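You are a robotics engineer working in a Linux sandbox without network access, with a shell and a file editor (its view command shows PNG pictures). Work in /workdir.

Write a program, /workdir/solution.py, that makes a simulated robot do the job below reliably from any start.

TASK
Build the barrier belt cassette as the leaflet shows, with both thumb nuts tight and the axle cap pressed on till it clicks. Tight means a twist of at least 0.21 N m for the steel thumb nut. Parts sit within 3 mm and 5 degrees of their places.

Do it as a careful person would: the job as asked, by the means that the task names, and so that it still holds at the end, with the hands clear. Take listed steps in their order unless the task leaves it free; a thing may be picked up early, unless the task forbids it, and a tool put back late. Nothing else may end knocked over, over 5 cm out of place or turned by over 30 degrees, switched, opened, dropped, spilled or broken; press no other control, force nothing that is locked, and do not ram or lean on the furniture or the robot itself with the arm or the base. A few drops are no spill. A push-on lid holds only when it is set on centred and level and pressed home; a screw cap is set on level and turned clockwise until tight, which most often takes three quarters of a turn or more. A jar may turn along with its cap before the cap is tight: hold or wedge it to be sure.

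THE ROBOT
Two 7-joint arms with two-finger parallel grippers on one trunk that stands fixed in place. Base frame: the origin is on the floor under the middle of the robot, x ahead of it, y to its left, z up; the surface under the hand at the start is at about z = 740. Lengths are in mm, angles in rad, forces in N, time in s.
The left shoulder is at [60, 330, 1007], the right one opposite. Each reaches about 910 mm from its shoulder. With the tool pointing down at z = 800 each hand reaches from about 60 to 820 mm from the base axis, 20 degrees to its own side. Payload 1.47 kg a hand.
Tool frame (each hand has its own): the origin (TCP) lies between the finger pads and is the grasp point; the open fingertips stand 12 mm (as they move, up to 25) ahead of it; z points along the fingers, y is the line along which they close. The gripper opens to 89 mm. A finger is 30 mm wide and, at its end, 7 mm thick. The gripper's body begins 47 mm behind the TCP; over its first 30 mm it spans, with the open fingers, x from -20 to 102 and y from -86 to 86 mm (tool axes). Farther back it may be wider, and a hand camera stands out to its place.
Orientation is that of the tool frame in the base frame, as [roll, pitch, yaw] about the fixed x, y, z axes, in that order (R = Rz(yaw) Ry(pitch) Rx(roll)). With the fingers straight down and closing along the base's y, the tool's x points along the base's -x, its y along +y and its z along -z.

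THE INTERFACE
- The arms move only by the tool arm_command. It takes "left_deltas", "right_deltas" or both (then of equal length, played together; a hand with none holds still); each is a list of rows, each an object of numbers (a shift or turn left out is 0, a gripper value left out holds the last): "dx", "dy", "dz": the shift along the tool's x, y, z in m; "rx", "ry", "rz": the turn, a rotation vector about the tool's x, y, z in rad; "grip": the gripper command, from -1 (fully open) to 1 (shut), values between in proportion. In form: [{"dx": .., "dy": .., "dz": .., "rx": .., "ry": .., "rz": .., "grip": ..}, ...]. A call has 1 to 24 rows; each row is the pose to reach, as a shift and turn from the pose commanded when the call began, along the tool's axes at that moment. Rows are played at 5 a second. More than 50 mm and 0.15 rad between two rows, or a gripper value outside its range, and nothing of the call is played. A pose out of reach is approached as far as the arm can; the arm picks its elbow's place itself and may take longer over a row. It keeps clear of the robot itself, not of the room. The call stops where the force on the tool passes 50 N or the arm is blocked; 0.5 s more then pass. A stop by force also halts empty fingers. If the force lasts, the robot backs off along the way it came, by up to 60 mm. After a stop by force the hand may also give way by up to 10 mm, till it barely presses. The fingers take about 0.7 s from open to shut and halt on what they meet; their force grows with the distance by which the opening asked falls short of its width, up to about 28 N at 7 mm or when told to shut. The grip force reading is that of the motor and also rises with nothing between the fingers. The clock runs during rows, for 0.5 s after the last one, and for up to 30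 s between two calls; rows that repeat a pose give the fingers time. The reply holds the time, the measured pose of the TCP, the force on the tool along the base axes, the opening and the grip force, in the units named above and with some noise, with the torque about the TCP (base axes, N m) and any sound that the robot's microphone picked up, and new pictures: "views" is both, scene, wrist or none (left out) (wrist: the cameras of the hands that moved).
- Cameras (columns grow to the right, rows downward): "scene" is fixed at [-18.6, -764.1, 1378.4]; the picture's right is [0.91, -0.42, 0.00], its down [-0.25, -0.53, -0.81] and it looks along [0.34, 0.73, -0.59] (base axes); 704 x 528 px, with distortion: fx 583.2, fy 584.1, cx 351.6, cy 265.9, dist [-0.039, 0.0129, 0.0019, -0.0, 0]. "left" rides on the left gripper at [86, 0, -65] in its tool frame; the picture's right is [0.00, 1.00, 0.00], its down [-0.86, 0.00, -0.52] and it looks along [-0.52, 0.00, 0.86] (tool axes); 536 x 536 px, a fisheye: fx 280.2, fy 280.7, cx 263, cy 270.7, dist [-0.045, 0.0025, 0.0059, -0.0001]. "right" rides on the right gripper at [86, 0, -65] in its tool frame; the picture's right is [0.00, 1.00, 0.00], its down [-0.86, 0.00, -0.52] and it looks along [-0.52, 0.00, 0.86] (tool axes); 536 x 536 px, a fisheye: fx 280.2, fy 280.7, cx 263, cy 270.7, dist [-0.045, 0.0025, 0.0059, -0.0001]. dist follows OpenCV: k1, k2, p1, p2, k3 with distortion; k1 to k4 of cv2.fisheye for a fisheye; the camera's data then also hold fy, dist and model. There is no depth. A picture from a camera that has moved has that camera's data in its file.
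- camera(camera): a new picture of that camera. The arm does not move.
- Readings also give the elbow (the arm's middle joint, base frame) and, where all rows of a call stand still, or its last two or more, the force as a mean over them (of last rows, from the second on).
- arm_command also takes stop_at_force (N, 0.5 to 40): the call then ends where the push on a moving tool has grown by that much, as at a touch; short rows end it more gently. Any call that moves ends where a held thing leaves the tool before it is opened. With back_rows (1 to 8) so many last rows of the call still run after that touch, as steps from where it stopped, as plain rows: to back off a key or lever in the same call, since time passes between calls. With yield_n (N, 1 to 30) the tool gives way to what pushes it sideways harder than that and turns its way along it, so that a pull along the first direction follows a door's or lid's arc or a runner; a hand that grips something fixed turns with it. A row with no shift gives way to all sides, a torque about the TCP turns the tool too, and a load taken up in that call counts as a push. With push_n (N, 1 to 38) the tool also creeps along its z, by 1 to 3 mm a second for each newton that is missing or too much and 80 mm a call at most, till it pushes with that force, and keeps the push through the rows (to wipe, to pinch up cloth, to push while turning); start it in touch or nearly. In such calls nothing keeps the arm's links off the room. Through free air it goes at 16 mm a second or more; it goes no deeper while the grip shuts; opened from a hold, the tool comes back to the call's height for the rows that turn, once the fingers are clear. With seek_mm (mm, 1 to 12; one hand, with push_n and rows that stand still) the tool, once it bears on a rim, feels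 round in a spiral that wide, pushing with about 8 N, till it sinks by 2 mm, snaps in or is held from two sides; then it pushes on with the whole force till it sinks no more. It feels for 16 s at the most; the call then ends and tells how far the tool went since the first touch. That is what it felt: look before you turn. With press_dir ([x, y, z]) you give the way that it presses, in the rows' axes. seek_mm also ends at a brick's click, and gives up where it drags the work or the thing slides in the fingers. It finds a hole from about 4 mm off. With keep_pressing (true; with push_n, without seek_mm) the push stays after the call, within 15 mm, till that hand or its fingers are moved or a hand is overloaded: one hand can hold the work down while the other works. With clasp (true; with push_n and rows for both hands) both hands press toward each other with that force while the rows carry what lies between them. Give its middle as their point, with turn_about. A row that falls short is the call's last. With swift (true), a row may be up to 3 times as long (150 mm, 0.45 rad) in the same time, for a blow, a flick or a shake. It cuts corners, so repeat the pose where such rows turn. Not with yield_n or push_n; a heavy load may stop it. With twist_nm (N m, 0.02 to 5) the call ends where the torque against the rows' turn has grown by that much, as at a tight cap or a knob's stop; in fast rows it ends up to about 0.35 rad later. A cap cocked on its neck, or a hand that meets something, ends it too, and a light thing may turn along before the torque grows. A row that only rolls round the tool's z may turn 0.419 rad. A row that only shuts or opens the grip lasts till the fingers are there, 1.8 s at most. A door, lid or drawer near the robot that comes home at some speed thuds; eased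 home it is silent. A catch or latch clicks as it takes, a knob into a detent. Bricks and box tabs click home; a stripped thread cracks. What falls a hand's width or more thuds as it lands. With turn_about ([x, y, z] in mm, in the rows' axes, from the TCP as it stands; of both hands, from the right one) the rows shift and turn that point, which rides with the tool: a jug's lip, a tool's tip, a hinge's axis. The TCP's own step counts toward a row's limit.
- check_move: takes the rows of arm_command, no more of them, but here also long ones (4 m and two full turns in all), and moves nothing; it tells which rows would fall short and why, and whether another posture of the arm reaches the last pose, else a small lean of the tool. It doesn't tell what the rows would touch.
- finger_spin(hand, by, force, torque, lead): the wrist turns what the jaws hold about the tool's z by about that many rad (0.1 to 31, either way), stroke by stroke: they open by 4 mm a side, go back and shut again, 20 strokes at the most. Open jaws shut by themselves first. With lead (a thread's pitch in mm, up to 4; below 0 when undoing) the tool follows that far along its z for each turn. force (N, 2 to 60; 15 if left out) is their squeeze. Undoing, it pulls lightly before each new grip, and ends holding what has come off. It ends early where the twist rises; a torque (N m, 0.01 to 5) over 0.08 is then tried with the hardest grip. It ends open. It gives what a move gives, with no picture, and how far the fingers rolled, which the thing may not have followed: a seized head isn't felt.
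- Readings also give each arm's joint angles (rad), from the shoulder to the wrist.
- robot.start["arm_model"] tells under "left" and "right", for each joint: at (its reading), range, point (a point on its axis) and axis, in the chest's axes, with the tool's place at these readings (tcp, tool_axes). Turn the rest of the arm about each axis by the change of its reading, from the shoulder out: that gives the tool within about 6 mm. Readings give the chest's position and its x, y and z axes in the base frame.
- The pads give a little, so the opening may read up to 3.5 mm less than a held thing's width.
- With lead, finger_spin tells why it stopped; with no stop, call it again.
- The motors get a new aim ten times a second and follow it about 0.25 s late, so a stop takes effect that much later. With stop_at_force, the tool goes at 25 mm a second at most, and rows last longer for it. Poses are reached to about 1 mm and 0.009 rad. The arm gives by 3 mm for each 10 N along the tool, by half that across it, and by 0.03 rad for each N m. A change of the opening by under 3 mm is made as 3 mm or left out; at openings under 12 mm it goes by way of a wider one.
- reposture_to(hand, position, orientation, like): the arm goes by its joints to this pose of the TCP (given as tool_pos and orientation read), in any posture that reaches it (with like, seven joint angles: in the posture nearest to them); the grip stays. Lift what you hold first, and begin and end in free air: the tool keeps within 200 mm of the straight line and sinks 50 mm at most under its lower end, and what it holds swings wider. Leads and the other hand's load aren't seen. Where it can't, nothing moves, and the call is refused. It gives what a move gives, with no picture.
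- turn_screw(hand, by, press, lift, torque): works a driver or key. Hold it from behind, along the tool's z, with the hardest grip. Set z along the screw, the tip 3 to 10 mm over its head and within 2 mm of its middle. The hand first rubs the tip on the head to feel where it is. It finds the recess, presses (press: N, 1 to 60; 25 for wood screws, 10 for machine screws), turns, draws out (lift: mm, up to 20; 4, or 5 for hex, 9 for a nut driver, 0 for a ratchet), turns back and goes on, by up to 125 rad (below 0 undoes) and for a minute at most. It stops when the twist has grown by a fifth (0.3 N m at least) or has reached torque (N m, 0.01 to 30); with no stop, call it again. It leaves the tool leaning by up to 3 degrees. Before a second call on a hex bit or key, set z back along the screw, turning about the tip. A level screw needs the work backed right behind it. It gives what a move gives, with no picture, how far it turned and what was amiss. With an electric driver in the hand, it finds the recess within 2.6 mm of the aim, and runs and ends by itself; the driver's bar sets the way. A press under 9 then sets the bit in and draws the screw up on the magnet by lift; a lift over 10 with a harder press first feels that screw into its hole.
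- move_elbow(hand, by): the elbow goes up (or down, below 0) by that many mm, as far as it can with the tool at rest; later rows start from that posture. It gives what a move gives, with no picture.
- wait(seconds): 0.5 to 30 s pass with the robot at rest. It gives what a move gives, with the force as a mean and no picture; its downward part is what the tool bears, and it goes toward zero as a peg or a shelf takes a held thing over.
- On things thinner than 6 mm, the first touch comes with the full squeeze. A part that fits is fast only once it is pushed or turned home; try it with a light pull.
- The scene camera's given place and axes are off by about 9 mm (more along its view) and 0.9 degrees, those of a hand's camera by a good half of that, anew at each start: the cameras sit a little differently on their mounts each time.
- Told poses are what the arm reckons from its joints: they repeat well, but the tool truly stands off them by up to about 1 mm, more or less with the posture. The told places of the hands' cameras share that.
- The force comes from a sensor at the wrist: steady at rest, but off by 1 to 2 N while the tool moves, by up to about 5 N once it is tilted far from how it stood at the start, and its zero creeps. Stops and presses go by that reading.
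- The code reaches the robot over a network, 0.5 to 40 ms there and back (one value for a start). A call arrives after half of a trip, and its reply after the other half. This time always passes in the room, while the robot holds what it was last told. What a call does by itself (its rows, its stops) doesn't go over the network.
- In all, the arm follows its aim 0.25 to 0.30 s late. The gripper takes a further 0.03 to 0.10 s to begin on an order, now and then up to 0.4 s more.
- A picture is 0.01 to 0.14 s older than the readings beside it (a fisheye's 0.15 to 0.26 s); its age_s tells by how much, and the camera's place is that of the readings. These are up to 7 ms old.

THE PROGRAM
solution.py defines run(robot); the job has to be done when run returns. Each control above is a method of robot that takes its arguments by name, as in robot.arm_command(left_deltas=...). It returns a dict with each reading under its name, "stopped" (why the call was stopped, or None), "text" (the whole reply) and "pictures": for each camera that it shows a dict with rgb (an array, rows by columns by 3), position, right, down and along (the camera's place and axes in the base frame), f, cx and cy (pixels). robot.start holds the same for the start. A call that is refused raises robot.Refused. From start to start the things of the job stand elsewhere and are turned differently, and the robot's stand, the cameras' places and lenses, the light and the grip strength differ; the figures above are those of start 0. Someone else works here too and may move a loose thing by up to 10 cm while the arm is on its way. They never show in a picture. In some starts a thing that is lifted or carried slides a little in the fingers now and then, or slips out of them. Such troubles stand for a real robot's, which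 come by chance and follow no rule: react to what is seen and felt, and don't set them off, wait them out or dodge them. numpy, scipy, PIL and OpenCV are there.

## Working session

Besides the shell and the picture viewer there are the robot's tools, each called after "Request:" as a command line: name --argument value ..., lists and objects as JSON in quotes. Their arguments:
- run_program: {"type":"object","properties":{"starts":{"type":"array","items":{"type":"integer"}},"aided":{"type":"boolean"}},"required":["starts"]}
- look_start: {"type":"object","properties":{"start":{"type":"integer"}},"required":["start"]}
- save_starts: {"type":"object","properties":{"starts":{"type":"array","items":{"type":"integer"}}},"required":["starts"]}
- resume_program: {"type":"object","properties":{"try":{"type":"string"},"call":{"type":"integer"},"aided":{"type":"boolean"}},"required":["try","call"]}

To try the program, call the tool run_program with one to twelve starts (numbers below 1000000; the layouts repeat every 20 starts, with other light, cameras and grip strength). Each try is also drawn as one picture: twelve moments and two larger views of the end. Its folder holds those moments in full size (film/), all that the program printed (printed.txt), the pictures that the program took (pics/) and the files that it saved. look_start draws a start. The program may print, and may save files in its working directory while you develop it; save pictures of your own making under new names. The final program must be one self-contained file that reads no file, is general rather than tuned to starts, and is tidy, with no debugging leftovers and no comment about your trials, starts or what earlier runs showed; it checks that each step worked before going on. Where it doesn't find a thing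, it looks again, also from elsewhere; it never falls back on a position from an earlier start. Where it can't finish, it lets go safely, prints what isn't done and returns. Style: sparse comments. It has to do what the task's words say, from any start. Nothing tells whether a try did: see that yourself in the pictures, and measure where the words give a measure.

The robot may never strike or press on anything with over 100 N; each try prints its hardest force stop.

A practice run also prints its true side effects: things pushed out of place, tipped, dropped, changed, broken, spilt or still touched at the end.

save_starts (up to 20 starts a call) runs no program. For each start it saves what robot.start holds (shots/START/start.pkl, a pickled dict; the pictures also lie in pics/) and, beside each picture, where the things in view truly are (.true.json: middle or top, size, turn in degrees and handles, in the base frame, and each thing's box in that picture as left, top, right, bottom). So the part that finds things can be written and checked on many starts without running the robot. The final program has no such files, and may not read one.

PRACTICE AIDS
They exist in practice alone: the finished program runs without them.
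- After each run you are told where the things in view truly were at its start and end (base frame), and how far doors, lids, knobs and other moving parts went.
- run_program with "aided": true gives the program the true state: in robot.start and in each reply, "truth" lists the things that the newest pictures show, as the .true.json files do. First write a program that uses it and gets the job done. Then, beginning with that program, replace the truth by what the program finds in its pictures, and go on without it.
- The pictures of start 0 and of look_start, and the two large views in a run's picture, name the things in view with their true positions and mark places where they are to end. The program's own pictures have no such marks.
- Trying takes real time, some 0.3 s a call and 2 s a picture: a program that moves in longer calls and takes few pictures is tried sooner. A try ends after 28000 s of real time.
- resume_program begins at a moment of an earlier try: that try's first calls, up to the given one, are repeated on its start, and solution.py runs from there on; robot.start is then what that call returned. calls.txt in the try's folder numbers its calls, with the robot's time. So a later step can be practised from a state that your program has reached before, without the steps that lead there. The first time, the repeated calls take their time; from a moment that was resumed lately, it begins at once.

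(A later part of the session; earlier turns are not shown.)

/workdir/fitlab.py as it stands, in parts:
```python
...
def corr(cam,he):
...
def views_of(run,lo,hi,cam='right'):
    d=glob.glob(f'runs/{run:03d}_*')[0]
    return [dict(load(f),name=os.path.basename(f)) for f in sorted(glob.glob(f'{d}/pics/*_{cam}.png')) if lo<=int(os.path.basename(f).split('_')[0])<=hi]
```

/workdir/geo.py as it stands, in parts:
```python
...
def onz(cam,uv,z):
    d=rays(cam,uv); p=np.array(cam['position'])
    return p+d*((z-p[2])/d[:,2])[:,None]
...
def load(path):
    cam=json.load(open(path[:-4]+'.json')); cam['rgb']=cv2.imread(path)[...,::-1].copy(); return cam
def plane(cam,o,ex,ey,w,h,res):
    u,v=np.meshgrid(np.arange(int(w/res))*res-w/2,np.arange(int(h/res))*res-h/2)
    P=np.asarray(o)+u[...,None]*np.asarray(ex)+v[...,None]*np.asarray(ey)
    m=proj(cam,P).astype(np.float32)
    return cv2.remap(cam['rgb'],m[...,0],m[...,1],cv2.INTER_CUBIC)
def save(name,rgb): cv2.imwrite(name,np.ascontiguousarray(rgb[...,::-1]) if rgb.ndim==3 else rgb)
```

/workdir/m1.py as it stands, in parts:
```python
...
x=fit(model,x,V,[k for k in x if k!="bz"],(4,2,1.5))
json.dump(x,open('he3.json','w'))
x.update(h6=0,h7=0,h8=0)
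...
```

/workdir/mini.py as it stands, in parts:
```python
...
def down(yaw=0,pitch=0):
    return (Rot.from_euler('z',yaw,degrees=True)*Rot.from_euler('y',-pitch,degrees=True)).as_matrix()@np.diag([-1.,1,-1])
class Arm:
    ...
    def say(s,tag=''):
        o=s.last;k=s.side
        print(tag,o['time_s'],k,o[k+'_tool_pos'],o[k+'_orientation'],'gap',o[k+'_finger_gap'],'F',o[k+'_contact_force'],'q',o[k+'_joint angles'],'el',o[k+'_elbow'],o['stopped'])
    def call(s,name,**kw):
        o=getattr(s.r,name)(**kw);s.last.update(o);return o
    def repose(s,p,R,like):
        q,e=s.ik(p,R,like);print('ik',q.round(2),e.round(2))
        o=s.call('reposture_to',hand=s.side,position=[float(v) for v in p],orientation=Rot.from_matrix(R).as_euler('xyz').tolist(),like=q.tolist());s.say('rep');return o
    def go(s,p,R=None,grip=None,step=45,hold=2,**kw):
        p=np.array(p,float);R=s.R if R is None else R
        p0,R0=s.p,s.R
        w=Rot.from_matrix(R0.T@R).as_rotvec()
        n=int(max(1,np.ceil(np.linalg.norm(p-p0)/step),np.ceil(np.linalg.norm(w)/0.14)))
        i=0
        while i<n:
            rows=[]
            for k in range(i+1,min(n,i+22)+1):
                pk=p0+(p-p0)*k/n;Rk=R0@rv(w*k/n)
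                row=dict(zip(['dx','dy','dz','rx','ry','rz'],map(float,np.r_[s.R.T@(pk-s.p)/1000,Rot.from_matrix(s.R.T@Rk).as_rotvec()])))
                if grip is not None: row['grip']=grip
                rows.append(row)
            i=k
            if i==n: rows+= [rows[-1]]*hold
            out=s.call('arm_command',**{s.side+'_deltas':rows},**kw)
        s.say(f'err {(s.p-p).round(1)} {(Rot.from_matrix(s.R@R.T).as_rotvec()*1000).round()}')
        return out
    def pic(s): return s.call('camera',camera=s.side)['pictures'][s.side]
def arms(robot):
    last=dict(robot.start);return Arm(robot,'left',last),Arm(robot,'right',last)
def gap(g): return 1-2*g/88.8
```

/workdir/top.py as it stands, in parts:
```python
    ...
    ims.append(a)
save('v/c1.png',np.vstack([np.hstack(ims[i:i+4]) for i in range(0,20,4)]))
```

View /workdir/v/sheet.png

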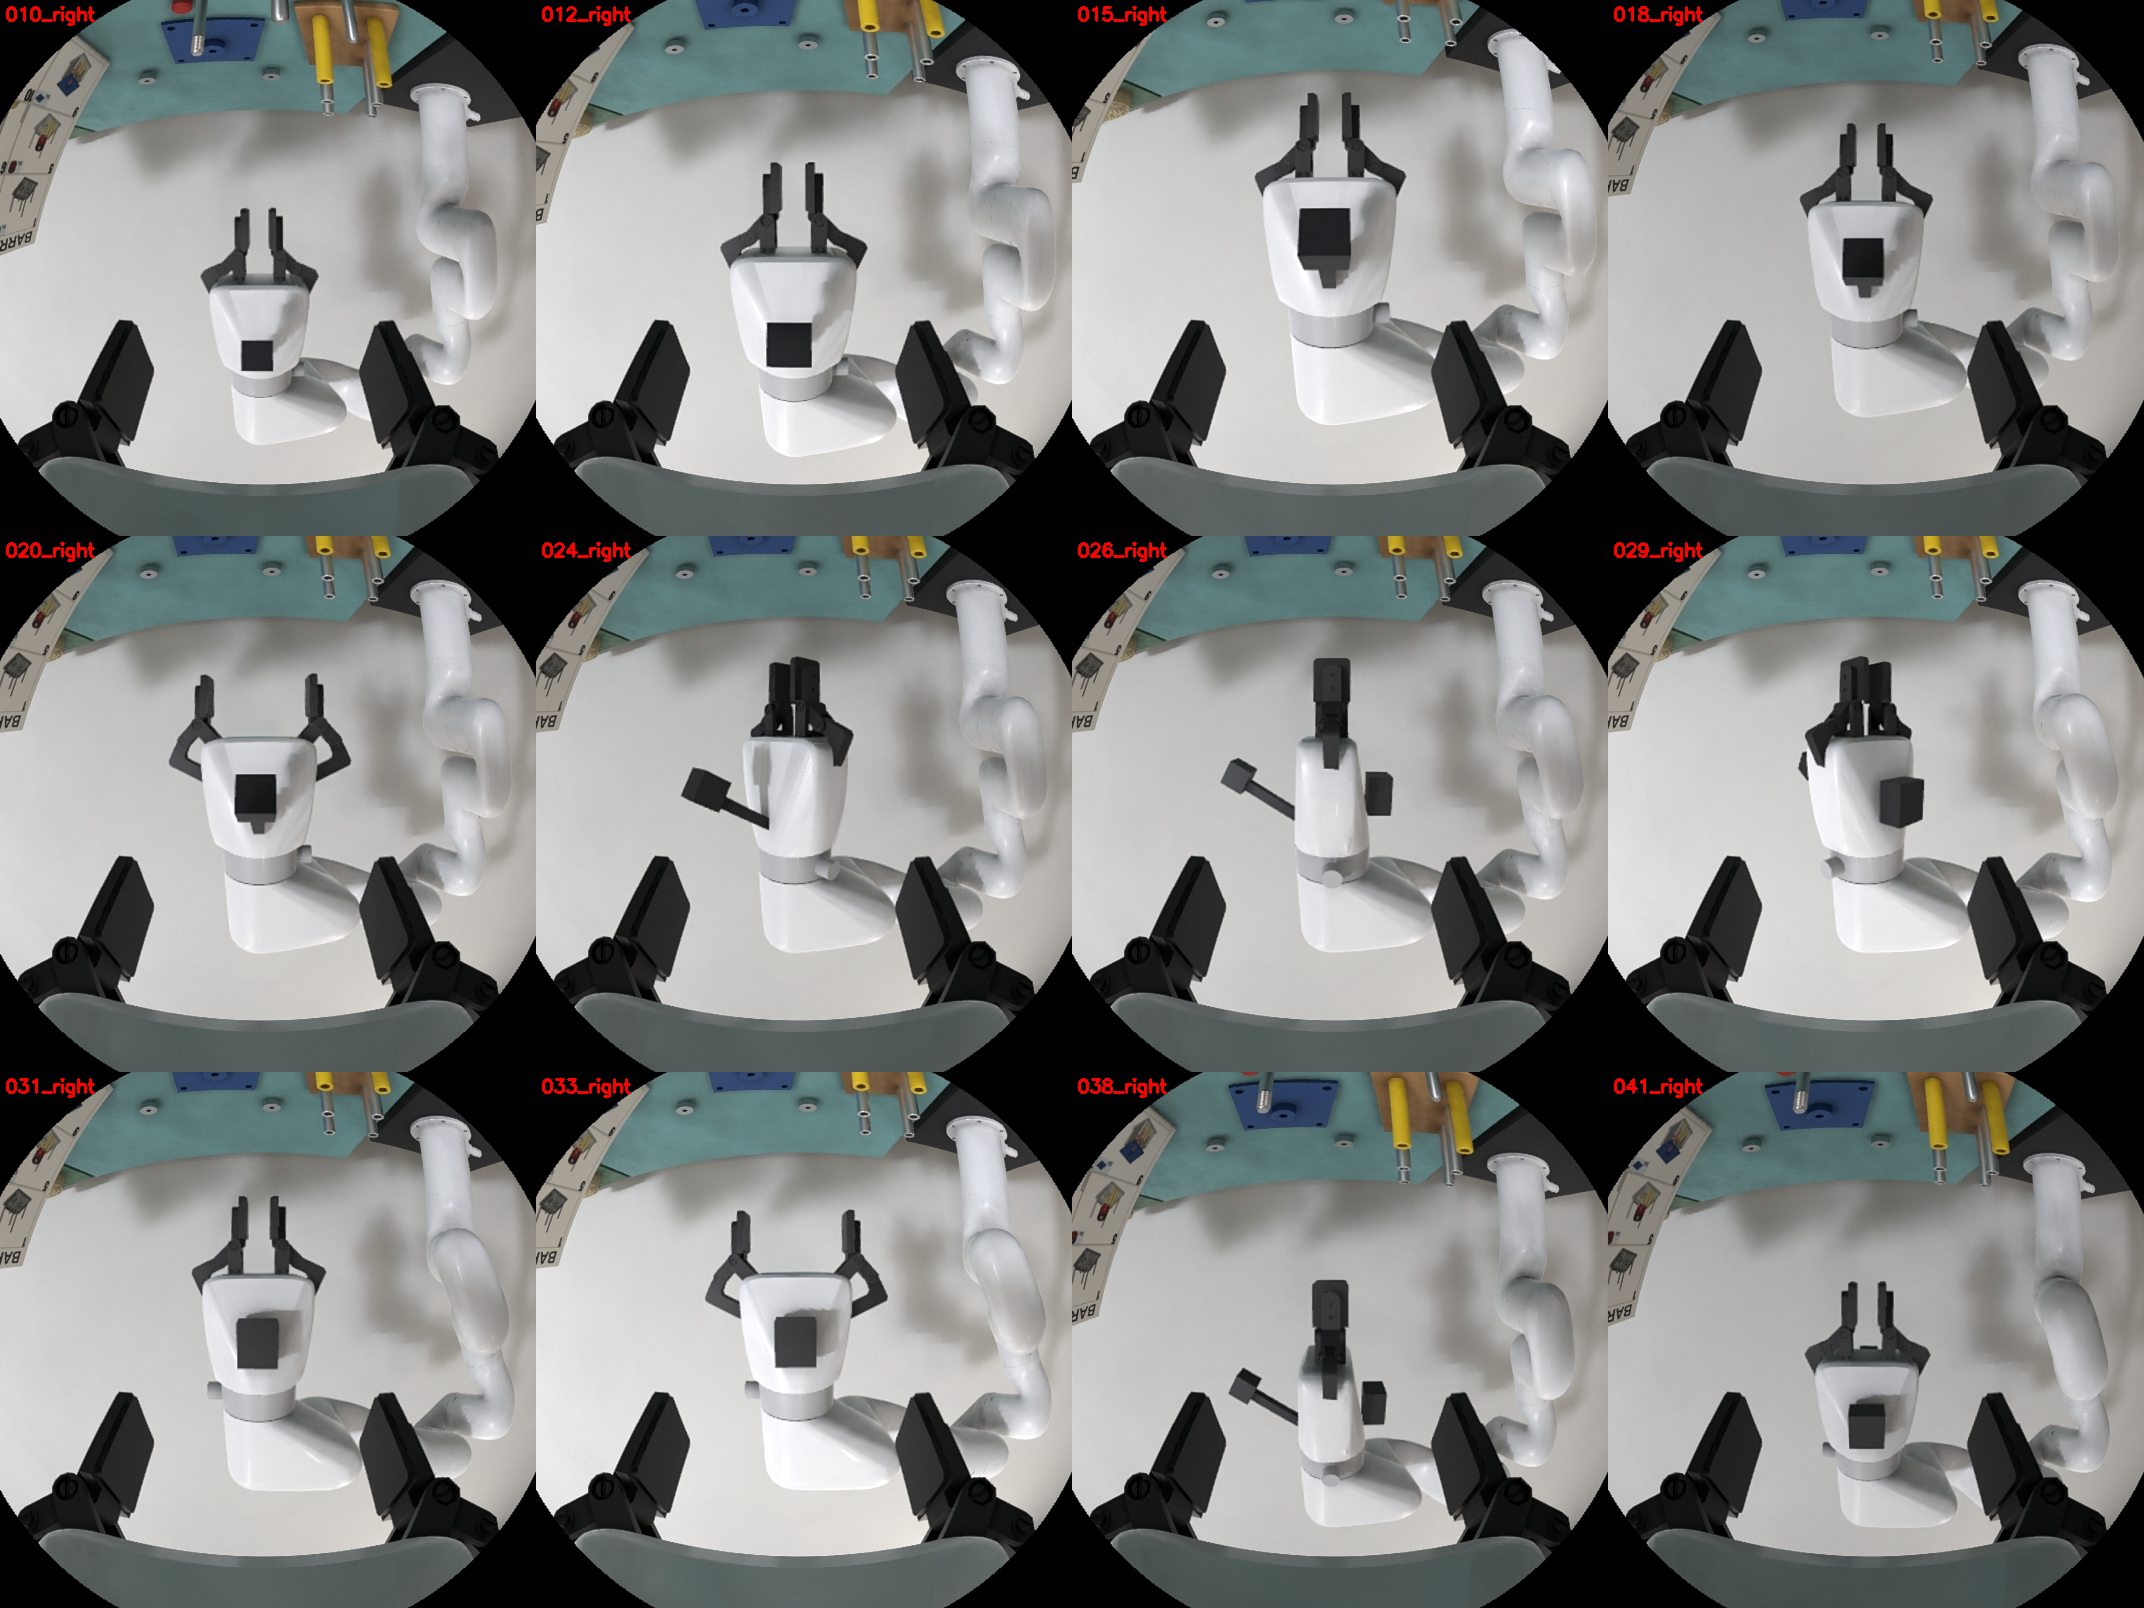

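```bash
cd /workdir; cat > m3.py <<'EOF'
from fitlab import *
he=json.load(open('he3.json'));he=np.array([he[f'h{i}'] for i in range(6)])
V={v['name'][:3]:corr(v,he) for v in views_of(4,1,100)}
ims=[]
for n in ('018','020','026'):
    im=plane(V[n],[400,170,1090],[1,0,0],[0,0,-1],240,260,.36)
    for x in range(-120,121,20):
        u=int((x+120)/.36);cv2.line(im,(u,0),(u,800),(255,0,0) if x==0 else (0,160,255),1);cv2.putText(im,str(x),(u+2,12),0,.4,(200,0,0),1)
    for z in range(-220,41,20):
        v=int((z+220)/.36);cv2.line(im,(0,v),(800,v),(255,0,0) if z==0 else (0,160,255),1);cv2.putText(im,str(z),(2,v-2),0,.4,(200,0,0),1)
    ims.append(im)
save('v/c1.png',np.hstack(ims))
EOF
python3 m3.py
```

```text
(no output)
```

View /workdir/v/c1.png

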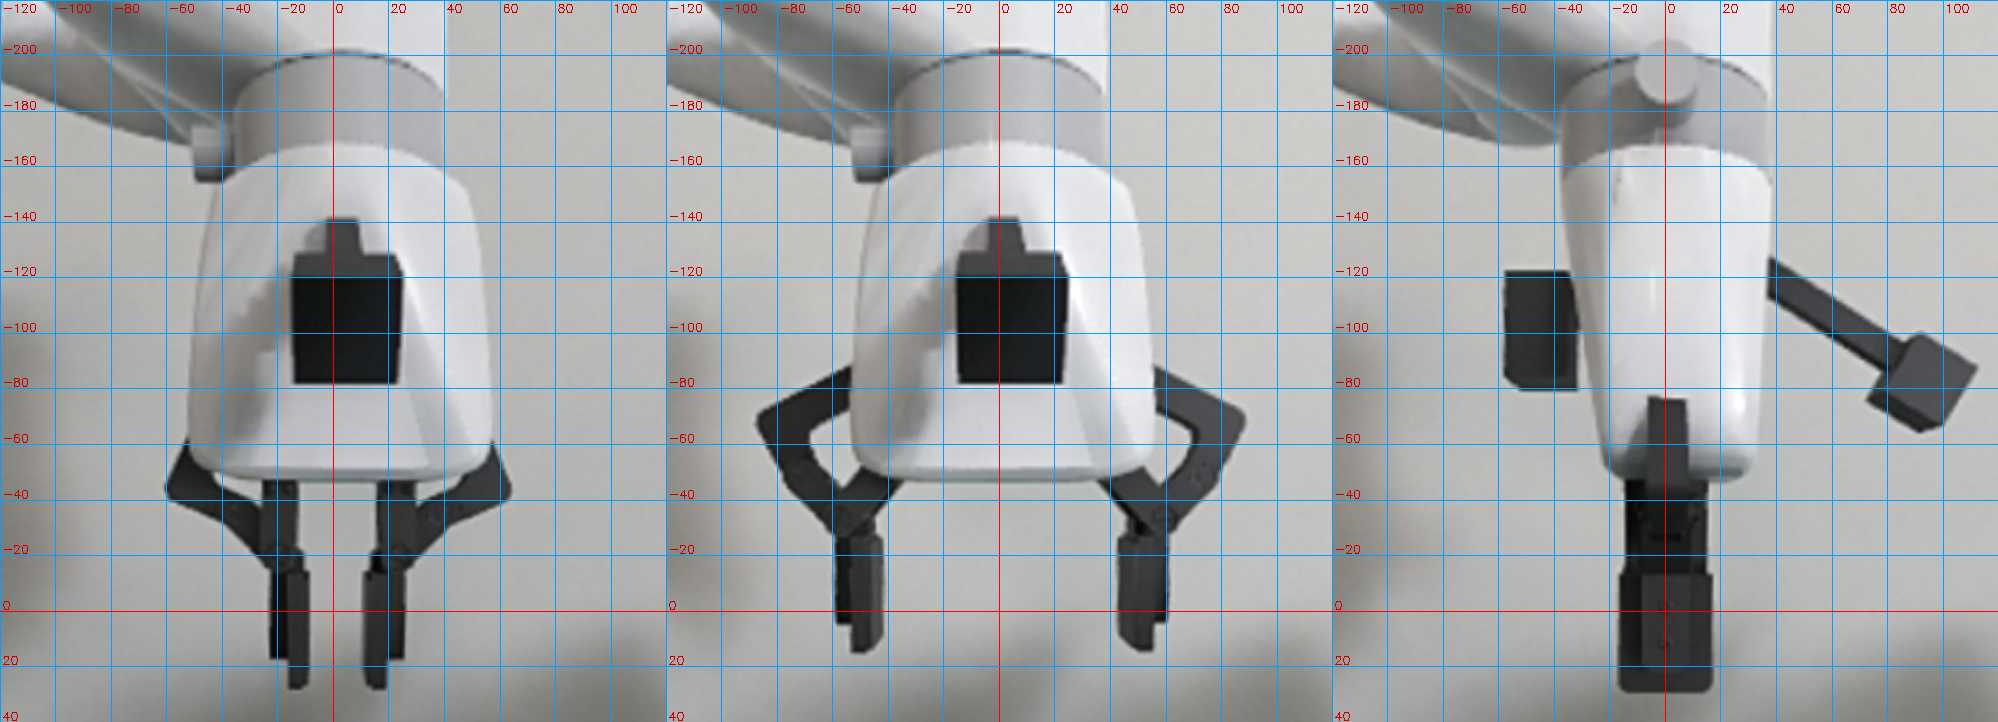

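```bash
cd /workdir; python3 - <<'EOF'
s=open('mini.py').read()
s=s.replace("np.linalg.norm(w)/0.14","np.linalg.norm(w)/0.125")
s+='''
def raw(A,d,w=(0,0,0),n=1,grip=None,**kw):
    row=dict(zip(['dx','dy','dz','rx','ry','rz'],map(float,np.r_[np.array(d)/1000,w])))
    if grip is not None: row['grip']=grip
    return A.call('arm_command',**{A.side+'_deltas':[row]*n},**kw)
'''
open('mini.py','w').write(s)
EOF
cat mini.py > solution.py; cat >> solution.py <<'EOF'
def run(robot):
    L,R=arms(robot)
    R.repose(R.p,R.R,[.4,0,0,2,0,1.3,-2.6])
    R.go([400,-150,950],down(-90))
    p0,R0=R.p,R.R
    def show(tag): print(tag,(R0.T@(R.p-p0)).round(1),(Rot.from_matrix(R0.T@R.R).as_rotvec()*1000).round(),R.q,R.last['time_s'])
    for ax in (0,1):
        c=np.zeros(3)
        for d in [.3]*6+[-.3]*6:
            v=np.zeros(3);v[ax]=d;c+=v;raw(R,v,n=1);show(c.round(1))
    for i in range(2): R.call('wait',seconds=2);show('wait')
    for ax in (0,2):
        c=np.zeros(3)
        for d in [.002]*4+[-.002]*4:
            v=np.zeros(3);v[ax]=d;c+=v;raw(R,[0,0,0],v,n=1);show(c.round(3))
    for k in range(4):
        raw(R,[0,0,20],n=1);show('dn');raw(R,[0,0,0],n=3);show('hold');raw(R,[0,0,-20],n=3);show('up')
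    print(robot.check_move(right_deltas=[{'dx':.2},{'dx':.9,'rz':2.}]))
    # pad at 491,-67 yaw -74 : long axis at 16 deg
    for psi in (45,31):
        yaw=16+psi-90
        R.go([491,-67,950],down(yaw),grip=gap(40));R.go([491,-67,800],down(yaw));R.pic()
        R.go([491,-67,769],down(yaw));R.go(R.p,grip=1,hold=4);R.go([491,-67,800]);R.pic()
        for i in range(3):
            o=R.call('wait',seconds=10);R.say();print(o['right_grasp_force'])
        R.pic()
        o=R.go([491,-67,762],stop_at_force=3,hold=0);print(o['text'])
        R.go(R.p,grip=gap(40),hold=3);R.go([491,-67,800]);R.pic()
EOF
```

```text
(no output)
```

Request:
run_program --starts '[10]'

```text
start 10: the program ran to its end; ended at 140 s after 87 calls; force stops 0; side effects: none; picture: runs/005_start10/film.png
truly, at the start (base frame, mm): cassette base middle [388.0, 0.0, 809.0], turned -89.0 degrees; nylon bush middle [528.0, 57.0, 747.0], turned -3.0 degrees; nylon bush middle [503.0, 3.0, 747.0], turned -75.0 degrees; spring drum middle [251.0, 42.0, 747.0], turned 102.0 degrees; red belt spool middle [523.0, -148.0, 765.0], turned -79.0 degrees; brake pad middle [491.0, -67.0, 747.0], turned -74.0 degrees; brake pad middle [236.0, -286.0, 747.0], turned 31.0 degrees; corner pillar middle [249.0, 249.0, 799.0], turned -76.0 degrees; corner pillar middle [262.0, 196.0, 799.0], turned -76.0 degrees; corner pillar middle [307.0, 264.0, 799.0], turned -76.0 degrees; corner pillar middle [320.0, 211.0, 799.0], turned -76.0 degrees; belt roller middle [276.0, 143.0, 796.0], turned -76.0 degrees; belt roller middle [334.0, 157.0, 796.0], turned -76.0 degrees; wall panel middle [355.0, -310.0, 798.0], turned 23.0 degrees; wall panel middle [374.0, -356.0, 798.0], turned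 23.0 degrees; wall panel middle [393.0, -402.0, 798.0], turned 23.0 degrees
truly, at the end (base frame, mm): cassette base middle [388.0, 0.0, 809.0], turned -89.0 degrees; nylon bush middle [528.0, 57.0, 747.0], turned -3.0 degrees; nylon bush middle [503.0, 3.0, 747.0], turned -75.0 degrees; spring drum middle [251.0, 42.0, 747.0], turned 102.0 degrees; red belt spool middle [523.0, -148.0, 765.0], turned -79.0 degrees; brake pad middle [492.0, -68.0, 747.0], turned -75.0 degrees; brake pad middle [236.0, -286.0, 747.0], turned 31.0 degrees; corner pillar middle [249.0, 249.0, 799.0], turned -76.0 degrees; corner pillar middle [262.0, 196.0, 799.0], turned -76.0 degrees; corner pillar middle [307.0, 264.0, 799.0], turned -76.0 degrees; corner pillar middle [320.0, 211.0, 799.0], turned -76.0 degrees; belt roller middle [276.0, 143.0, 796.0], turned -76.0 degrees; belt roller middle [334.0, 157.0, 796.0], turned -76.0 degrees; wall panel middle [355.0, -310.0, 798.0], turned 23.0 degrees; wall panel middle [374.0, -356.0, 798.0], turned 23.0 degrees; wall panel middle [393.0, -402.0, 798.0], turned 23.0 degrees
, -0.024, 0.609, -1.826] el [206.0, -245.1, 1252.0] None
err [ 0.5 -0.2  0.4] [0. 0. 0.] 103.8 right [491.5, -67.2, 800.4] [3.141, 0.002, 2.393] gap 23.2 F [-0.2, -0.2, -0.1] q [0.513, 0.36, 0.037, 2.098, -0.023, 0.684, -1.827] el [191.8, -253.8, 1263.0] None
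 114.4 right [491.4, -67.2, 800.3] [3.141, 0.002, 2.393] gap 23.2 F [-0.3, -0.1, 0.1] q [0.513, 0.36, 0.037, 2.098, -0.023, 0.684, -1.827] el [191.8, -253.8, 1263.0] None
28.2
 124.9 right [491.4, -67.2, 800.3] [3.141, 0.002, 2.393] gap 23.2 F [0.0, -0.4, -0.1] q [0.513, 0.36, 0.037, 2.098, -0.023, 0.684, -1.827] el [191.8, -253.8, 1263.0] None
27.8
 135.4 right [491.4, -67.2, 800.3] [3.141, 0.002, 2.393] gap 23.2 F [-0.1, -0.4, 0.1] q [0.513, 0.36, 0.037, 2.098, -0.023, 0.684, -1.827] el [191.8, -253.8, 1263.0] None
27.8
err [-0.1 -0.3  6.5] [0. 0. 0.] 137.6 right [490.9, -67.3, 768.5] [3.141, 0.002, 2.393] gap 23.2 F [-0.2, -0.5, 0.4] q [0.508, 0.428, 0.04, 2.107, -0.031, 0.607, -1.822] el [207.0, -246.0, 1251.9] stopped in row 1 (right hand): the force on the tool changed by as much as was asked; the commanded pose now lies on the row's line, as far along as the tool got
time_s: 137.6
left_tool_pos: [395.3, 239.8, 1042.9]
left_orientation: [3.141, -0.002, 3.138]
left_contact_force: [0.3, -0.4, 0.3]
left_torque: [0.07, 0.05, -0.01]
left_finger_gap: 88.8
left_grasp_force: 0.1
left_joint angles: [1.155, -0.616, -0.681, 2.236, -0.375, 1.422, -2.515]
left_elbow: [34.9, 467.9, 1270.1]
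right_tool_pos: [490.9, -67.3, 768.5]
right_orientation: [3.141, 0.002, 2.393]
right_contact_force: [-0.2, -0.5, 0.4]
right_torque: [0.08, -0.02, 0.0]
right_finger_gap: 23.2
right_grasp_force: 27.9
right_joint angles: [0.508, 0.428, 0.04, 2.107, -0.031, 0.607, -1.822]
right_elbow: [207.0, -246.0, 1251.9]
right joints allow a turn about the tool's z of: [5.585, -1.92]
chest position: [-0.1, 0.0, 1007.0]
chest axes: [[1.0, 0.0, 0.0001], [0.0, 1.0, 0.0], [-0.0001, 0.0, 1.0]]
stopped in row 1 (right hand): the force on the tool changed by as much as was asked; the commanded pose now lies on the row's line, as far along as the tool got
err [0.1 0.  0. ] [0. 0. 0.] 139.2 right [491.0, -67.3, 768.5] [3.141, 0.002, 2.393] gap 40.0 F [-0.1, -0.4, 0.1] q [0.508, 0.428, 0.04, 2.107, -0.031, 0.607, -1.822] el [207.0, -246.0, 1251.9] None
err [ 0.3 -0.4  0. ] [0. 0. 0.] 140.3 right [491.3, -67.4, 800.0] [3.141, 0.002, 2.393] gap 40.0 F [-0.2, -0.6, 0.1] q [0.501, 0.36, 0.047, 2.098, -0.03, 0.684, -1.824] el [191.9, -255.0, 1263.2] None
```

```bash
cd /workdir; cut -c1-230 runs/005_start10/printed.txt | grep -v '^left_\|^chest'; ls runs/005_start10/pics/*.png
```

```text
ik [ 0.46  0.24  0.    1.65 -0.    1.25 -2.68] 0.0
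rep 1.5 right [550.5, -87.6, 997.3] [3.14, -0.004, -3.14] gap 88.8 F [-0.4, 0.0, 0.2] q [0.436, 0.246, 0.024, 1.646, -0.003, 1.253, -2.683] el [170.2, -277.0, 1278.0] None
err [ 0.1  0.2 -1. ] [-2. -8. -2.] 5.0 right [400.1, -149.8, 949.0] [3.134, 0.002, 1.569] gap 88.8 F [0.0, 0.1, 0.0] q [0.422, -0.267, 0.063, 2.372, 0.014, 1.03, -1.091] el [34.0, -337.9, 1303.0] None
[0.3 0.  0. ] [0.  0.1 0. ] [0. 0. 0.] [ 0.422 -0.267  0.063  2.372  0.014  1.031 -1.093] 5.8
[0.6 0.  0. ] [0.  0.1 0. ] [0. 0. 0.] [ 0.422 -0.267  0.063  2.372  0.014  1.031 -1.093] 6.5
[0.9 0.  0. ] [0.  0.1 0. ] [0. 0. 0.] [ 0.422 -0.267  0.063  2.372  0.014  1.031 -1.093] 7.2
[1.2 0.  0. ] [ 1.2  0.2 -0. ] [0. 0. 0.] [ 0.424 -0.265  0.065  2.37   0.014  1.031 -1.091] 7.9
[1.5 0.  0. ] [ 1.1  0.1 -0. ] [0. 0. 0.] [ 0.424 -0.265  0.065  2.37   0.014  1.031 -1.091] 8.7
[1.8 0.  0. ] [ 1.1  0.1 -0. ] [0. 0. 0.] [ 0.424 -0.265  0.065  2.37   0.014  1.031 -1.091] 9.4
[1.5 0.  0. ] [ 1.1  0.1 -0. ] [0. 0. 0.] [ 0.424 -0.265  0.065  2.37   0.014  1.031 -1.091] 10.1
[1.2 0.  0. ] [ 1.1  0.1 -0. ] [0. 0. 0.] [ 0.424 -0.265  0.065  2.37   0.014  1.031 -1.091] 10.8
[0.9 0.  0. ] [ 1.1  0.1 -0. ] [0. 0. 0.] [ 0.424 -0.265  0.065  2.37   0.014  1.031 -1.091] 11.6
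[0.6 0.  0. ] [-0.2 -0.1 -0.1] [0. 0. 0.] [ 0.422 -0.267  0.063  2.372  0.014  1.031 -1.093] 12.3
[0.3 0.  0. ] [-0.1  0.  -0.1] [0. 0. 0.] [ 0.422 -0.267  0.063  2.372  0.014  1.031 -1.093] 13.0
[-0.  0.  0.] [-0.1  0.  -0.1] [0. 0. 0.] [ 0.422 -0.267  0.063  2.372  0.014  1.031 -1.093] 13.7
[0.  0.3 0. ] [-0.1  0.  -0.1] [0. 0. 0.] [ 0.422 -0.267  0.063  2.372  0.014  1.031 -1.093] 14.5
[0.  0.6 0. ] [-0.1  0.  -0.1] [0. 0. 0.] [ 0.422 -0.267  0.063  2.372  0.014  1.031 -1.093] 15.2
[0.  0.9 0. ] [-0.1  0.  -0.1] [0. 0. 0.] [ 0.422 -0.267  0.063  2.372  0.014  1.031 -1.093] 15.9
[0.  1.2 0. ] [-0.1  1.1  0.1] [0. 0. 0.] [ 0.422 -0.264  0.063  2.368  0.012  1.031 -1.093] 16.6
[0.  1.5 0. ] [0.  1.  0.1] [0. 0. 0.] [ 0.422 -0.264  0.063  2.37   0.012  1.03  -1.093] 17.4
[0.  1.8 0. ] [0.  1.  0.1] [0. 0. 0.] [ 0.422 -0.264  0.063  2.37   0.012  1.03  -1.093] 18.1
[0.  1.5 0. ] [0.  1.  0.1] [0. 0. 0.] [ 0.422 -0.264  0.063  2.37   0.012  1.03  -1.093] 18.8
[0.  1.2 0. ] [0.  1.  0.1] [0. 0. 0.] [ 0.422 -0.264  0.063  2.37   0.012  1.03  -1.093] 19.6
[0.  0.9 0. ] [0.  1.  0.1] [0. 0. 0.] [ 0.422 -0.264  0.063  2.37   0.012  1.03  -1.093] 20.3
[0.  0.6 0. ] [ 0.2  0.2 -0.1] [0. 0. 0.] [ 0.422 -0.267  0.063  2.372  0.014  1.031 -1.093] 21.0
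[0.  0.3 0. ] [ 0.1  0.3 -0.1] [0. 0. 0.] [ 0.422 -0.267  0.063  2.372  0.014  1.031 -1.093] 21.7
[ 0. -0.  0.] [ 0.1  0.3 -0.1] [0. 0. 0.] [ 0.422 -0.267  0.063  2.372  0.014  1.031 -1.093] 22.5
wait [ 0.1  0.3 -0.1] [0. 0. 0.] [ 0.422 -0.267  0.063  2.372  0.014  1.031 -1.093] 25.0
wait [ 0.1  0.3 -0.1] [0. 0. 0.] [ 0.422 -0.267  0.063  2.372  0.014  1.031 -1.093] 27.5
[0.002 0.    0.   ] [ 0.1  0.3 -0.1] [0. 0. 0.] [ 0.422 -0.267  0.063  2.372  0.014  1.031 -1.093] 28.2
[0.004 0.    0.   ] [ 0.1  0.4 -0.1] [ 9. -0. -0.] [ 0.422 -0.26   0.061  2.365  0.017  1.04  -1.096] 29.0
[0.006 0.    0.   ] [ 0.1  0.4 -0.1] [ 9. -0. -0.] [ 0.422 -0.26   0.061  2.365  0.017  1.04  -1.096] 29.7
[0.008 0.    0.   ] [ 0.1  0.4 -0.1] [ 9. -0. -0.] [ 0.422 -0.26   0.061  2.365  0.017  1.04  -1.096] 30.4
[0.006 0.    0.   ] [ 0.1  0.4 -0.1] [ 9. -0. -0.] [ 0.422 -0.26   0.061  2.365  0.017  1.04  -1.096] 31.1
[0.004 0.    0.   ] [ 0.1  0.4 -0.1] [ 9. -0. -0.] [ 0.422 -0.26   0.061  2.365  0.017  1.04  -1.096] 31.9
[0.002 0.    0.   ] [ 0.1  0.4 -0.1] [ 9. -0. -0.] [ 0.422 -0.26   0.061  2.365  0.017  1.04  -1.096] 32.6
[0. 0. 0.] [ 0.2  0.4 -0.1] [ 1. -0. -0.] [ 0.422 -0.267  0.063  2.372  0.014  1.03  -1.093] 33.3
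[0.    0.    0.002] [ 0.2  0.3 -0.1] [ 1. -0. -0.] [ 0.422 -0.267  0.063  2.372  0.014  1.031 -1.093] 34.0
[0.    0.    0.004] [ 0.2  0.3 -0.1] [ 1. -0. -0.] [ 0.422 -0.267  0.063  2.372  0.014  1.031 -1.093] 34.8
[0.    0.    0.006] [ 0.2  0.3 -0.1] [ 1. -0. -0.] [ 0.422 -0.267  0.063  2.372  0.014  1.031 -1.093] 35.5
[0.    0.    0.008] [ 0.2  0.3 -0.1] [ 1. -0.  9.] [ 0.422 -0.267  0.065  2.372  0.014  1.031 -1.084] 36.2
[0.    0.    0.006] [ 0.2  0.3 -0.1] [ 1. -0.  9.] [ 0.422 -0.267  0.065  2.372  0.014  1.031 -1.084] 37.0
[0.    0.    0.004] [ 0.2  0.3 -0.1] [ 1. -0.  9.] [ 0.422 -0.267  0.065  2.372  0.014  1.031 -1.084] 37.7
[0.    0.    0.002] [-0.9  0.  -0.1] [ 1. -0. -0.] [ 0.422 -0.269  0.061  2.374  0.014  1.031 -1.094] 38.4
[0. 0. 0.] [-0.8  0.  -0.1] [ 1. -0. -0.] [ 0.422 -0.269  0.063  2.374  0.014  1.031 -1.094] 39.1
dn [-0.6 -0.7 19.6] [ 1. -0. -0.] [ 0.422 -0.244  0.065  2.412  0.012  0.97  -1.091] 39.9
hold [-0.6 -0.7 19.6] [ 1. -0. -0.] [ 0.422 -0.244  0.065  2.412  0.012  0.969 -1.093] 41.0
up [-0.6 -0.8 -0.4] [ 1. -0. -0.] [ 0.422 -0.271  0.063  2.375  0.014  1.031 -1.093] 42.1
dn [-0.2 -0.4 19.3] [ 1. -0. -0.] [ 0.422 -0.244  0.065  2.409  0.012  0.97  -1.091] 42.9
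hold [-0.5 -0.7 19.4] [ 1. -0. -0.] [ 0.422 -0.246  0.065  2.412  0.012  0.97  -1.093] 44.0
up [-0.5 -0.3 -0.3] [ 1. -0. -0.] [ 0.421 -0.269  0.065  2.374  0.014  1.031 -1.093] 45.1
dn [-0.3 -0.3 20.3] [ 3. -1. -0.] [ 0.421 -0.241  0.066  2.41   0.012  0.969 -1.091] 45.8
hold [-0.4 -0.4 20. ] [0. 0. 0.] [ 0.421 -0.243  0.065  2.41   0.012  0.969 -1.091] 47.0
up [-0.7 -0.7 -0.1] [0. 0. 0.] [ 0.421 -0.271  0.065  2.375  0.014  1.03  -1.093] 48.1
dn [-0.5 -0.5 19.6] [0. 0. 0.] [ 0.421 -0.244  0.066  2.41   0.012  0.97  -1.093] 48.8
hold [-0.7 -0.7 19.9] [0. 0. 0.] [ 0.421 -0.244  0.066  2.412  0.014  0.969 -1.093] 49.9
up [-0.3 -0.1 -0.4] [0. 0. 0.] [ 0.421 -0.269  0.065  2.374  0.014  1.031 -1.093] 51.1
{'stopped': None, 'text': 'right hand would fall short: row 2 (row 2: the arm would meet the other arm; short by 618.0 mm and 1.763 rad; no clear posture reaches the last pose from here)', 'right hand would fall short': 'row 2 (ro
err [ 0.4  0.1 -0.4] [-1.  6.  1.] 53.8 right [491.4, -66.9, 949.6] [-3.138, -0.005, 2.636] gap 40.0 F [-0.1, 0.1, -0.2] q [0.476, 0.136, 0.073, 1.925, -0.009, 1.084, -2.082] el [140.0, -284.1, 1290.0] None
err [-0.1  0.  -0.2] [ 2. -3.  1.] 55.5 right [490.9, -67.0, 799.8] [3.138, 0.002, 2.636] gap 40.0 F [0.0, 0.2, -0.2] q [0.51, 0.358, 0.038, 2.101, -0.021, 0.679, -2.073] el [190.9, -254.2, 1262.9] None
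err [-0.2 -0.1  0.6] [-5.  3.  1.] 56.7 right [490.8, -67.1, 769.6] [-3.136, 0.0, 2.636] gap 40.0 F [-0.1, 0.2, -0.2] q [0.51, 0.428, 0.038, 2.1, -0.031, 0.618, -2.065] el [207.0, -245.8, 1251.9] None
err [0.  0.  0.1] [0. 0. 0.] 58.6 right [490.8, -67.1, 769.7] [-3.136, 0.0, 2.636] gap 22.4 F [0.0, 0.3, 0.2] q [0.51, 0.428, 0.038, 2.1, -0.031, 0.618, -2.065] el [207.0, -245.8, 1251.9] None
err [ 0.4  0.  -0.2] [0. 0. 0.] 59.8 right [491.4, -67.0, 799.8] [-3.136, 0.0, 2.636] gap 22.4 F [-0.2, 0.1, -0.2] q [0.503, 0.363, 0.047, 2.091, -0.03, 0.693, -2.066] el [193.0, -254.0, 1262.0] None
 70.3 right [491.3, -67.0, 799.6] [-3.136, 0.0, 2.636] gap 22.4 F [-0.2, -0.1, -0.1] q [0.503, 0.363, 0.047, 2.093, -0.03, 0.691, -2.066] el [193.0, -254.0, 1262.0] None
27.6
 80.8 right [491.3, -67.0, 799.5] [-3.136, 0.0, 2.636] gap 22.4 F [-0.4, 0.0, -0.3] q [0.503, 0.363, 0.047, 2.093, -0.03, 0.691, -2.066] el [193.0, -254.0, 1262.0] None
27.7
 91.3 right [491.3, -67.0, 799.5] [-3.136, 0.0, 2.636] gap 22.4 F [-0.1, -0.1, -0.2] q [0.503, 0.363, 0.047, 2.093, -0.03, 0.691, -2.066] el [193.0, -254.0, 1262.0] None
27.8
err [0.1 0.4 7.3] [0. 0. 0.] 93.5 right [491.1, -66.6, 769.3] [-3.136, 0.0, 2.636] gap 22.4 F [-0.3, -0.4, 0.7] q [0.499, 0.429, 0.051, 2.1, -0.04, 0.618, -2.058] el [208.0, -246.9, 1252.1] stopped in row 1 (right hand): the force
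time_s: 93.5
right_tool_pos: [491.1, -66.6, 769.3]
right_orientation: [-3.136, 0.0, 2.636]
right_contact_force: [-0.3, -0.4, 0.7]
right_torque: [0.02, -0.02, 0.0]
right_finger_gap: 22.4
right_grasp_force: 28.2
right_joint angles: [0.499, 0.429, 0.051, 2.1, -0.04, 0.618, -2.058]
right_elbow: [208.0, -246.9, 1252.1]
right joints allow a turn about the tool's z of: [5.76, -1.571]
stopped in row 1 (right hand): the force on the tool changed by as much as was asked; the commanded pose now lies on the row's line, as far along as the tool got
err [0. 0. 0.] [0. 0. 0.] 95.0 right [491.1, -66.6, 769.3] [-3.136, 0.0, 2.636] gap 40.0 F [-0.1, -0.1, 0.2] q [0.499, 0.429, 0.051, 2.1, -0.04, 0.618, -2.058] el [208.0, -246.9, 1252.1] None
err [-0.8 -0.4 -0.2] [0. 0. 0.] 96.2 right [490.2, -67.4, 799.8] [-3.136, 0.0, 2.636] gap 40.4 F [-0.3, -0.2, -0.2] q [0.492, 0.36, 0.059, 2.096, -0.037, 0.691, -2.061] el [193.2, -255.0, 1263.0] None
err [-0.4 -0.2  0.5] [ 6.  1. -0.] 97.9 right [490.6, -67.2, 950.5] [3.138, -0.005, 2.391] gap 40.0 F [-0.1, -0.1, -0.1] q [0.489, 0.129, 0.059, 1.936, -0.002, 1.077, -1.843] el [138.0, -285.1, 1291.0] None
err [ 1.2 -0.8 -0.4] [-0. -3.  2.] 99.6 right [492.2, -67.8, 799.6] [3.14, 0.002, 2.393] gap 40.4 F [-0.3, -0.2, -0.1] q [0.48, 0.361, 0.066, 2.096, -0.04, 0.684, -1.819] el [193.9, -256.0, 1263.0] None
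err [-0.5  0.5 -0.4] [-1. -2.  2.] 100.8 right [490.5, -66.5, 768.6] [3.141, 0.002, 2.393] gap 40.0 F [-0.1, -0.1, 0.1] q [0.52, 0.428, 0.03, 2.107, -0.024, 0.607, -1.826] el [206.0, -245.1, 1252.0] None
err [0.  0.  0.1] [0. 0. 0.] 102.7 right [490.5, -66.5, 768.7] [3.141, 0.002, 2.393] gap 23.2 F [-0.2, -0.2, 0.3] q [0.52, 0.426, 0.03, 2.107, -0.024, 0.609, -1.826] el [206.0, -245.1, 1252.0] None
err [ 0.5 -0.2  0.4] [0. 0. 0.] 103.8 right [491.5, -67.2, 800.4] [3.141, 0.002, 2.393] gap 23.2 F [-0.2, -0.2, -0.1] q [0.513, 0.36, 0.037, 2.098, -0.023, 0.684, -1.827] el [191.8, -253.8, 1263.0] None
 114.4 right [491.4, -67.2, 800.3] [3.141, 0.002, 2.393] gap 23.2 F [-0.3, -0.1, 0.1] q [0.513, 0.36, 0.037, 2.098, -0.023, 0.684, -1.827] el [191.8, -253.8, 1263.0] None
28.2
 124.9 right [491.4, -67.2, 800.3] [3.141, 0.002, 2.393] gap 23.2 F [0.0, -0.4, -0.1] q [0.513, 0.36, 0.037, 2.098, -0.023, 0.684, -1.827] el [191.8, -253.8, 1263.0] None
27.8
 135.4 right [491.4, -67.2, 800.3] [3.141, 0.002, 2.393] gap 23.2 F [-0.1, -0.4, 0.1] q [0.513, 0.36, 0.037, 2.098, -0.023, 0.684, -1.827] el [191.8, -253.8, 1263.0] None
27.8
err [-0.1 -0.3  6.5] [0. 0. 0.] 137.6 right [490.9, -67.3, 768.5] [3.141, 0.002, 2.393] gap 23.2 F [-0.2, -0.5, 0.4] q [0.508, 0.428, 0.04, 2.107, -0.031, 0.607, -1.822] el [207.0, -246.0, 1251.9] stopped in row 1 (right hand): th
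time_s: 137.6
right_tool_pos: [490.9, -67.3, 768.5]
right_orientation: [3.141, 0.002, 2.393]
right_contact_force: [-0.2, -0.5, 0.4]
right_torque: [0.08, -0.02, 0.0]
right_finger_gap: 23.2
right_grasp_force: 27.9
right_joint angles: [0.508, 0.428, 0.04, 2.107, -0.031, 0.607, -1.822]
right_elbow: [207.0, -246.0, 1251.9]
right joints allow a turn about the tool's z of: [5.585, -1.92]
stopped in row 1 (right hand): the force on the tool changed by as much as was asked; the commanded pose now lies on the row's line, as far along as the tool got
err [0.1 0.  0. ] [0. 0. 0.] 139.2 right [491.0, -67.3, 768.5] [3.141, 0.002, 2.393] gap 40.0 F [-0.1, -0.4, 0.1] q [0.508, 0.428, 0.04, 2.107, -0.031, 0.607, -1.822] el [207.0, -246.0, 1251.9] None
err [ 0.3 -0.4  0. ] [0. 0. 0.] 140.3 right [491.3, -67.4, 800.0] [3.141, 0.002, 2.393] gap 40.0 F [-0.2, -0.6, 0.1] q [0.501, 0.36, 0.047, 2.098, -0.03, 0.684, -1.824] el [191.9, -255.0, 1263.2] None
runs/005_start10/pics/000_left.png
runs/005_start10/pics/000_right.png
runs/005_start10/pics/000_scene.png
runs/005_start10/pics/070_right.png
runs/005_start10/pics/075_right.png
runs/005_start10/pics/082_right.png
runs/005_start10/pics/086_right.png
runs/005_start10/pics/090_right.png
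runs/005_start10/pics/095_right.png
runs/005_start10/pics/102_right.png
runs/005_start10/pics/106_right.png
```

```bash
cd /workdir; python3 -c "
from geo import *
s=pickle.load(open('shots/17/start.pkl','rb'))['pictures']
for uv,z in (([134,180],760),([231,156],750),([159,305],750),([403,303],755)): print(onz(s['scene'],uv,z))
for t in json.load(open('shots/17/pics/000_scene.true.json'))['things']: print(t['name'],t['centre'],t['yaw'])
"
```

```text
[[624.20528404 292.06963999 760.        ]]
[[669.14663828 109.32884261 750.        ]]
[[380.28412552 237.51174367 750.        ]]
[[ 359.57037572 -200.33128202  755.        ]]
cassette base [543.0, -56.0, 809.0] 121.0
nylon bush [340.0, -439.0, 747.0] 49.0
nylon bush [418.0, -14.0, 747.0] -39.0
spring drum [406.0, -338.0, 747.0] 124.0
red belt spool [554.0, -224.0, 765.0] -132.0
brake pad [418.0, -130.0, 747.0] -38.0
brake pad [330.0, -91.0, 747.0] -136.0
corner pillar [348.0, 164.0, 799.0] -85.0
corner pillar [354.0, 110.0, 799.0] -85.0
corner pillar [408.0, 170.0, 799.0] -85.0
corner pillar [413.0, 115.0, 799.0] -85.0
belt roller [359.0, 55.0, 796.0] -85.0
belt roller [418.0, 60.0, 796.0] -85.0
wall panel [527.0, -386.0, 798.0] -3.0
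wall panel [524.0, -436.0, 798.0] -3.0
wall panel [522.0, -486.0, 798.0] -3.0
```

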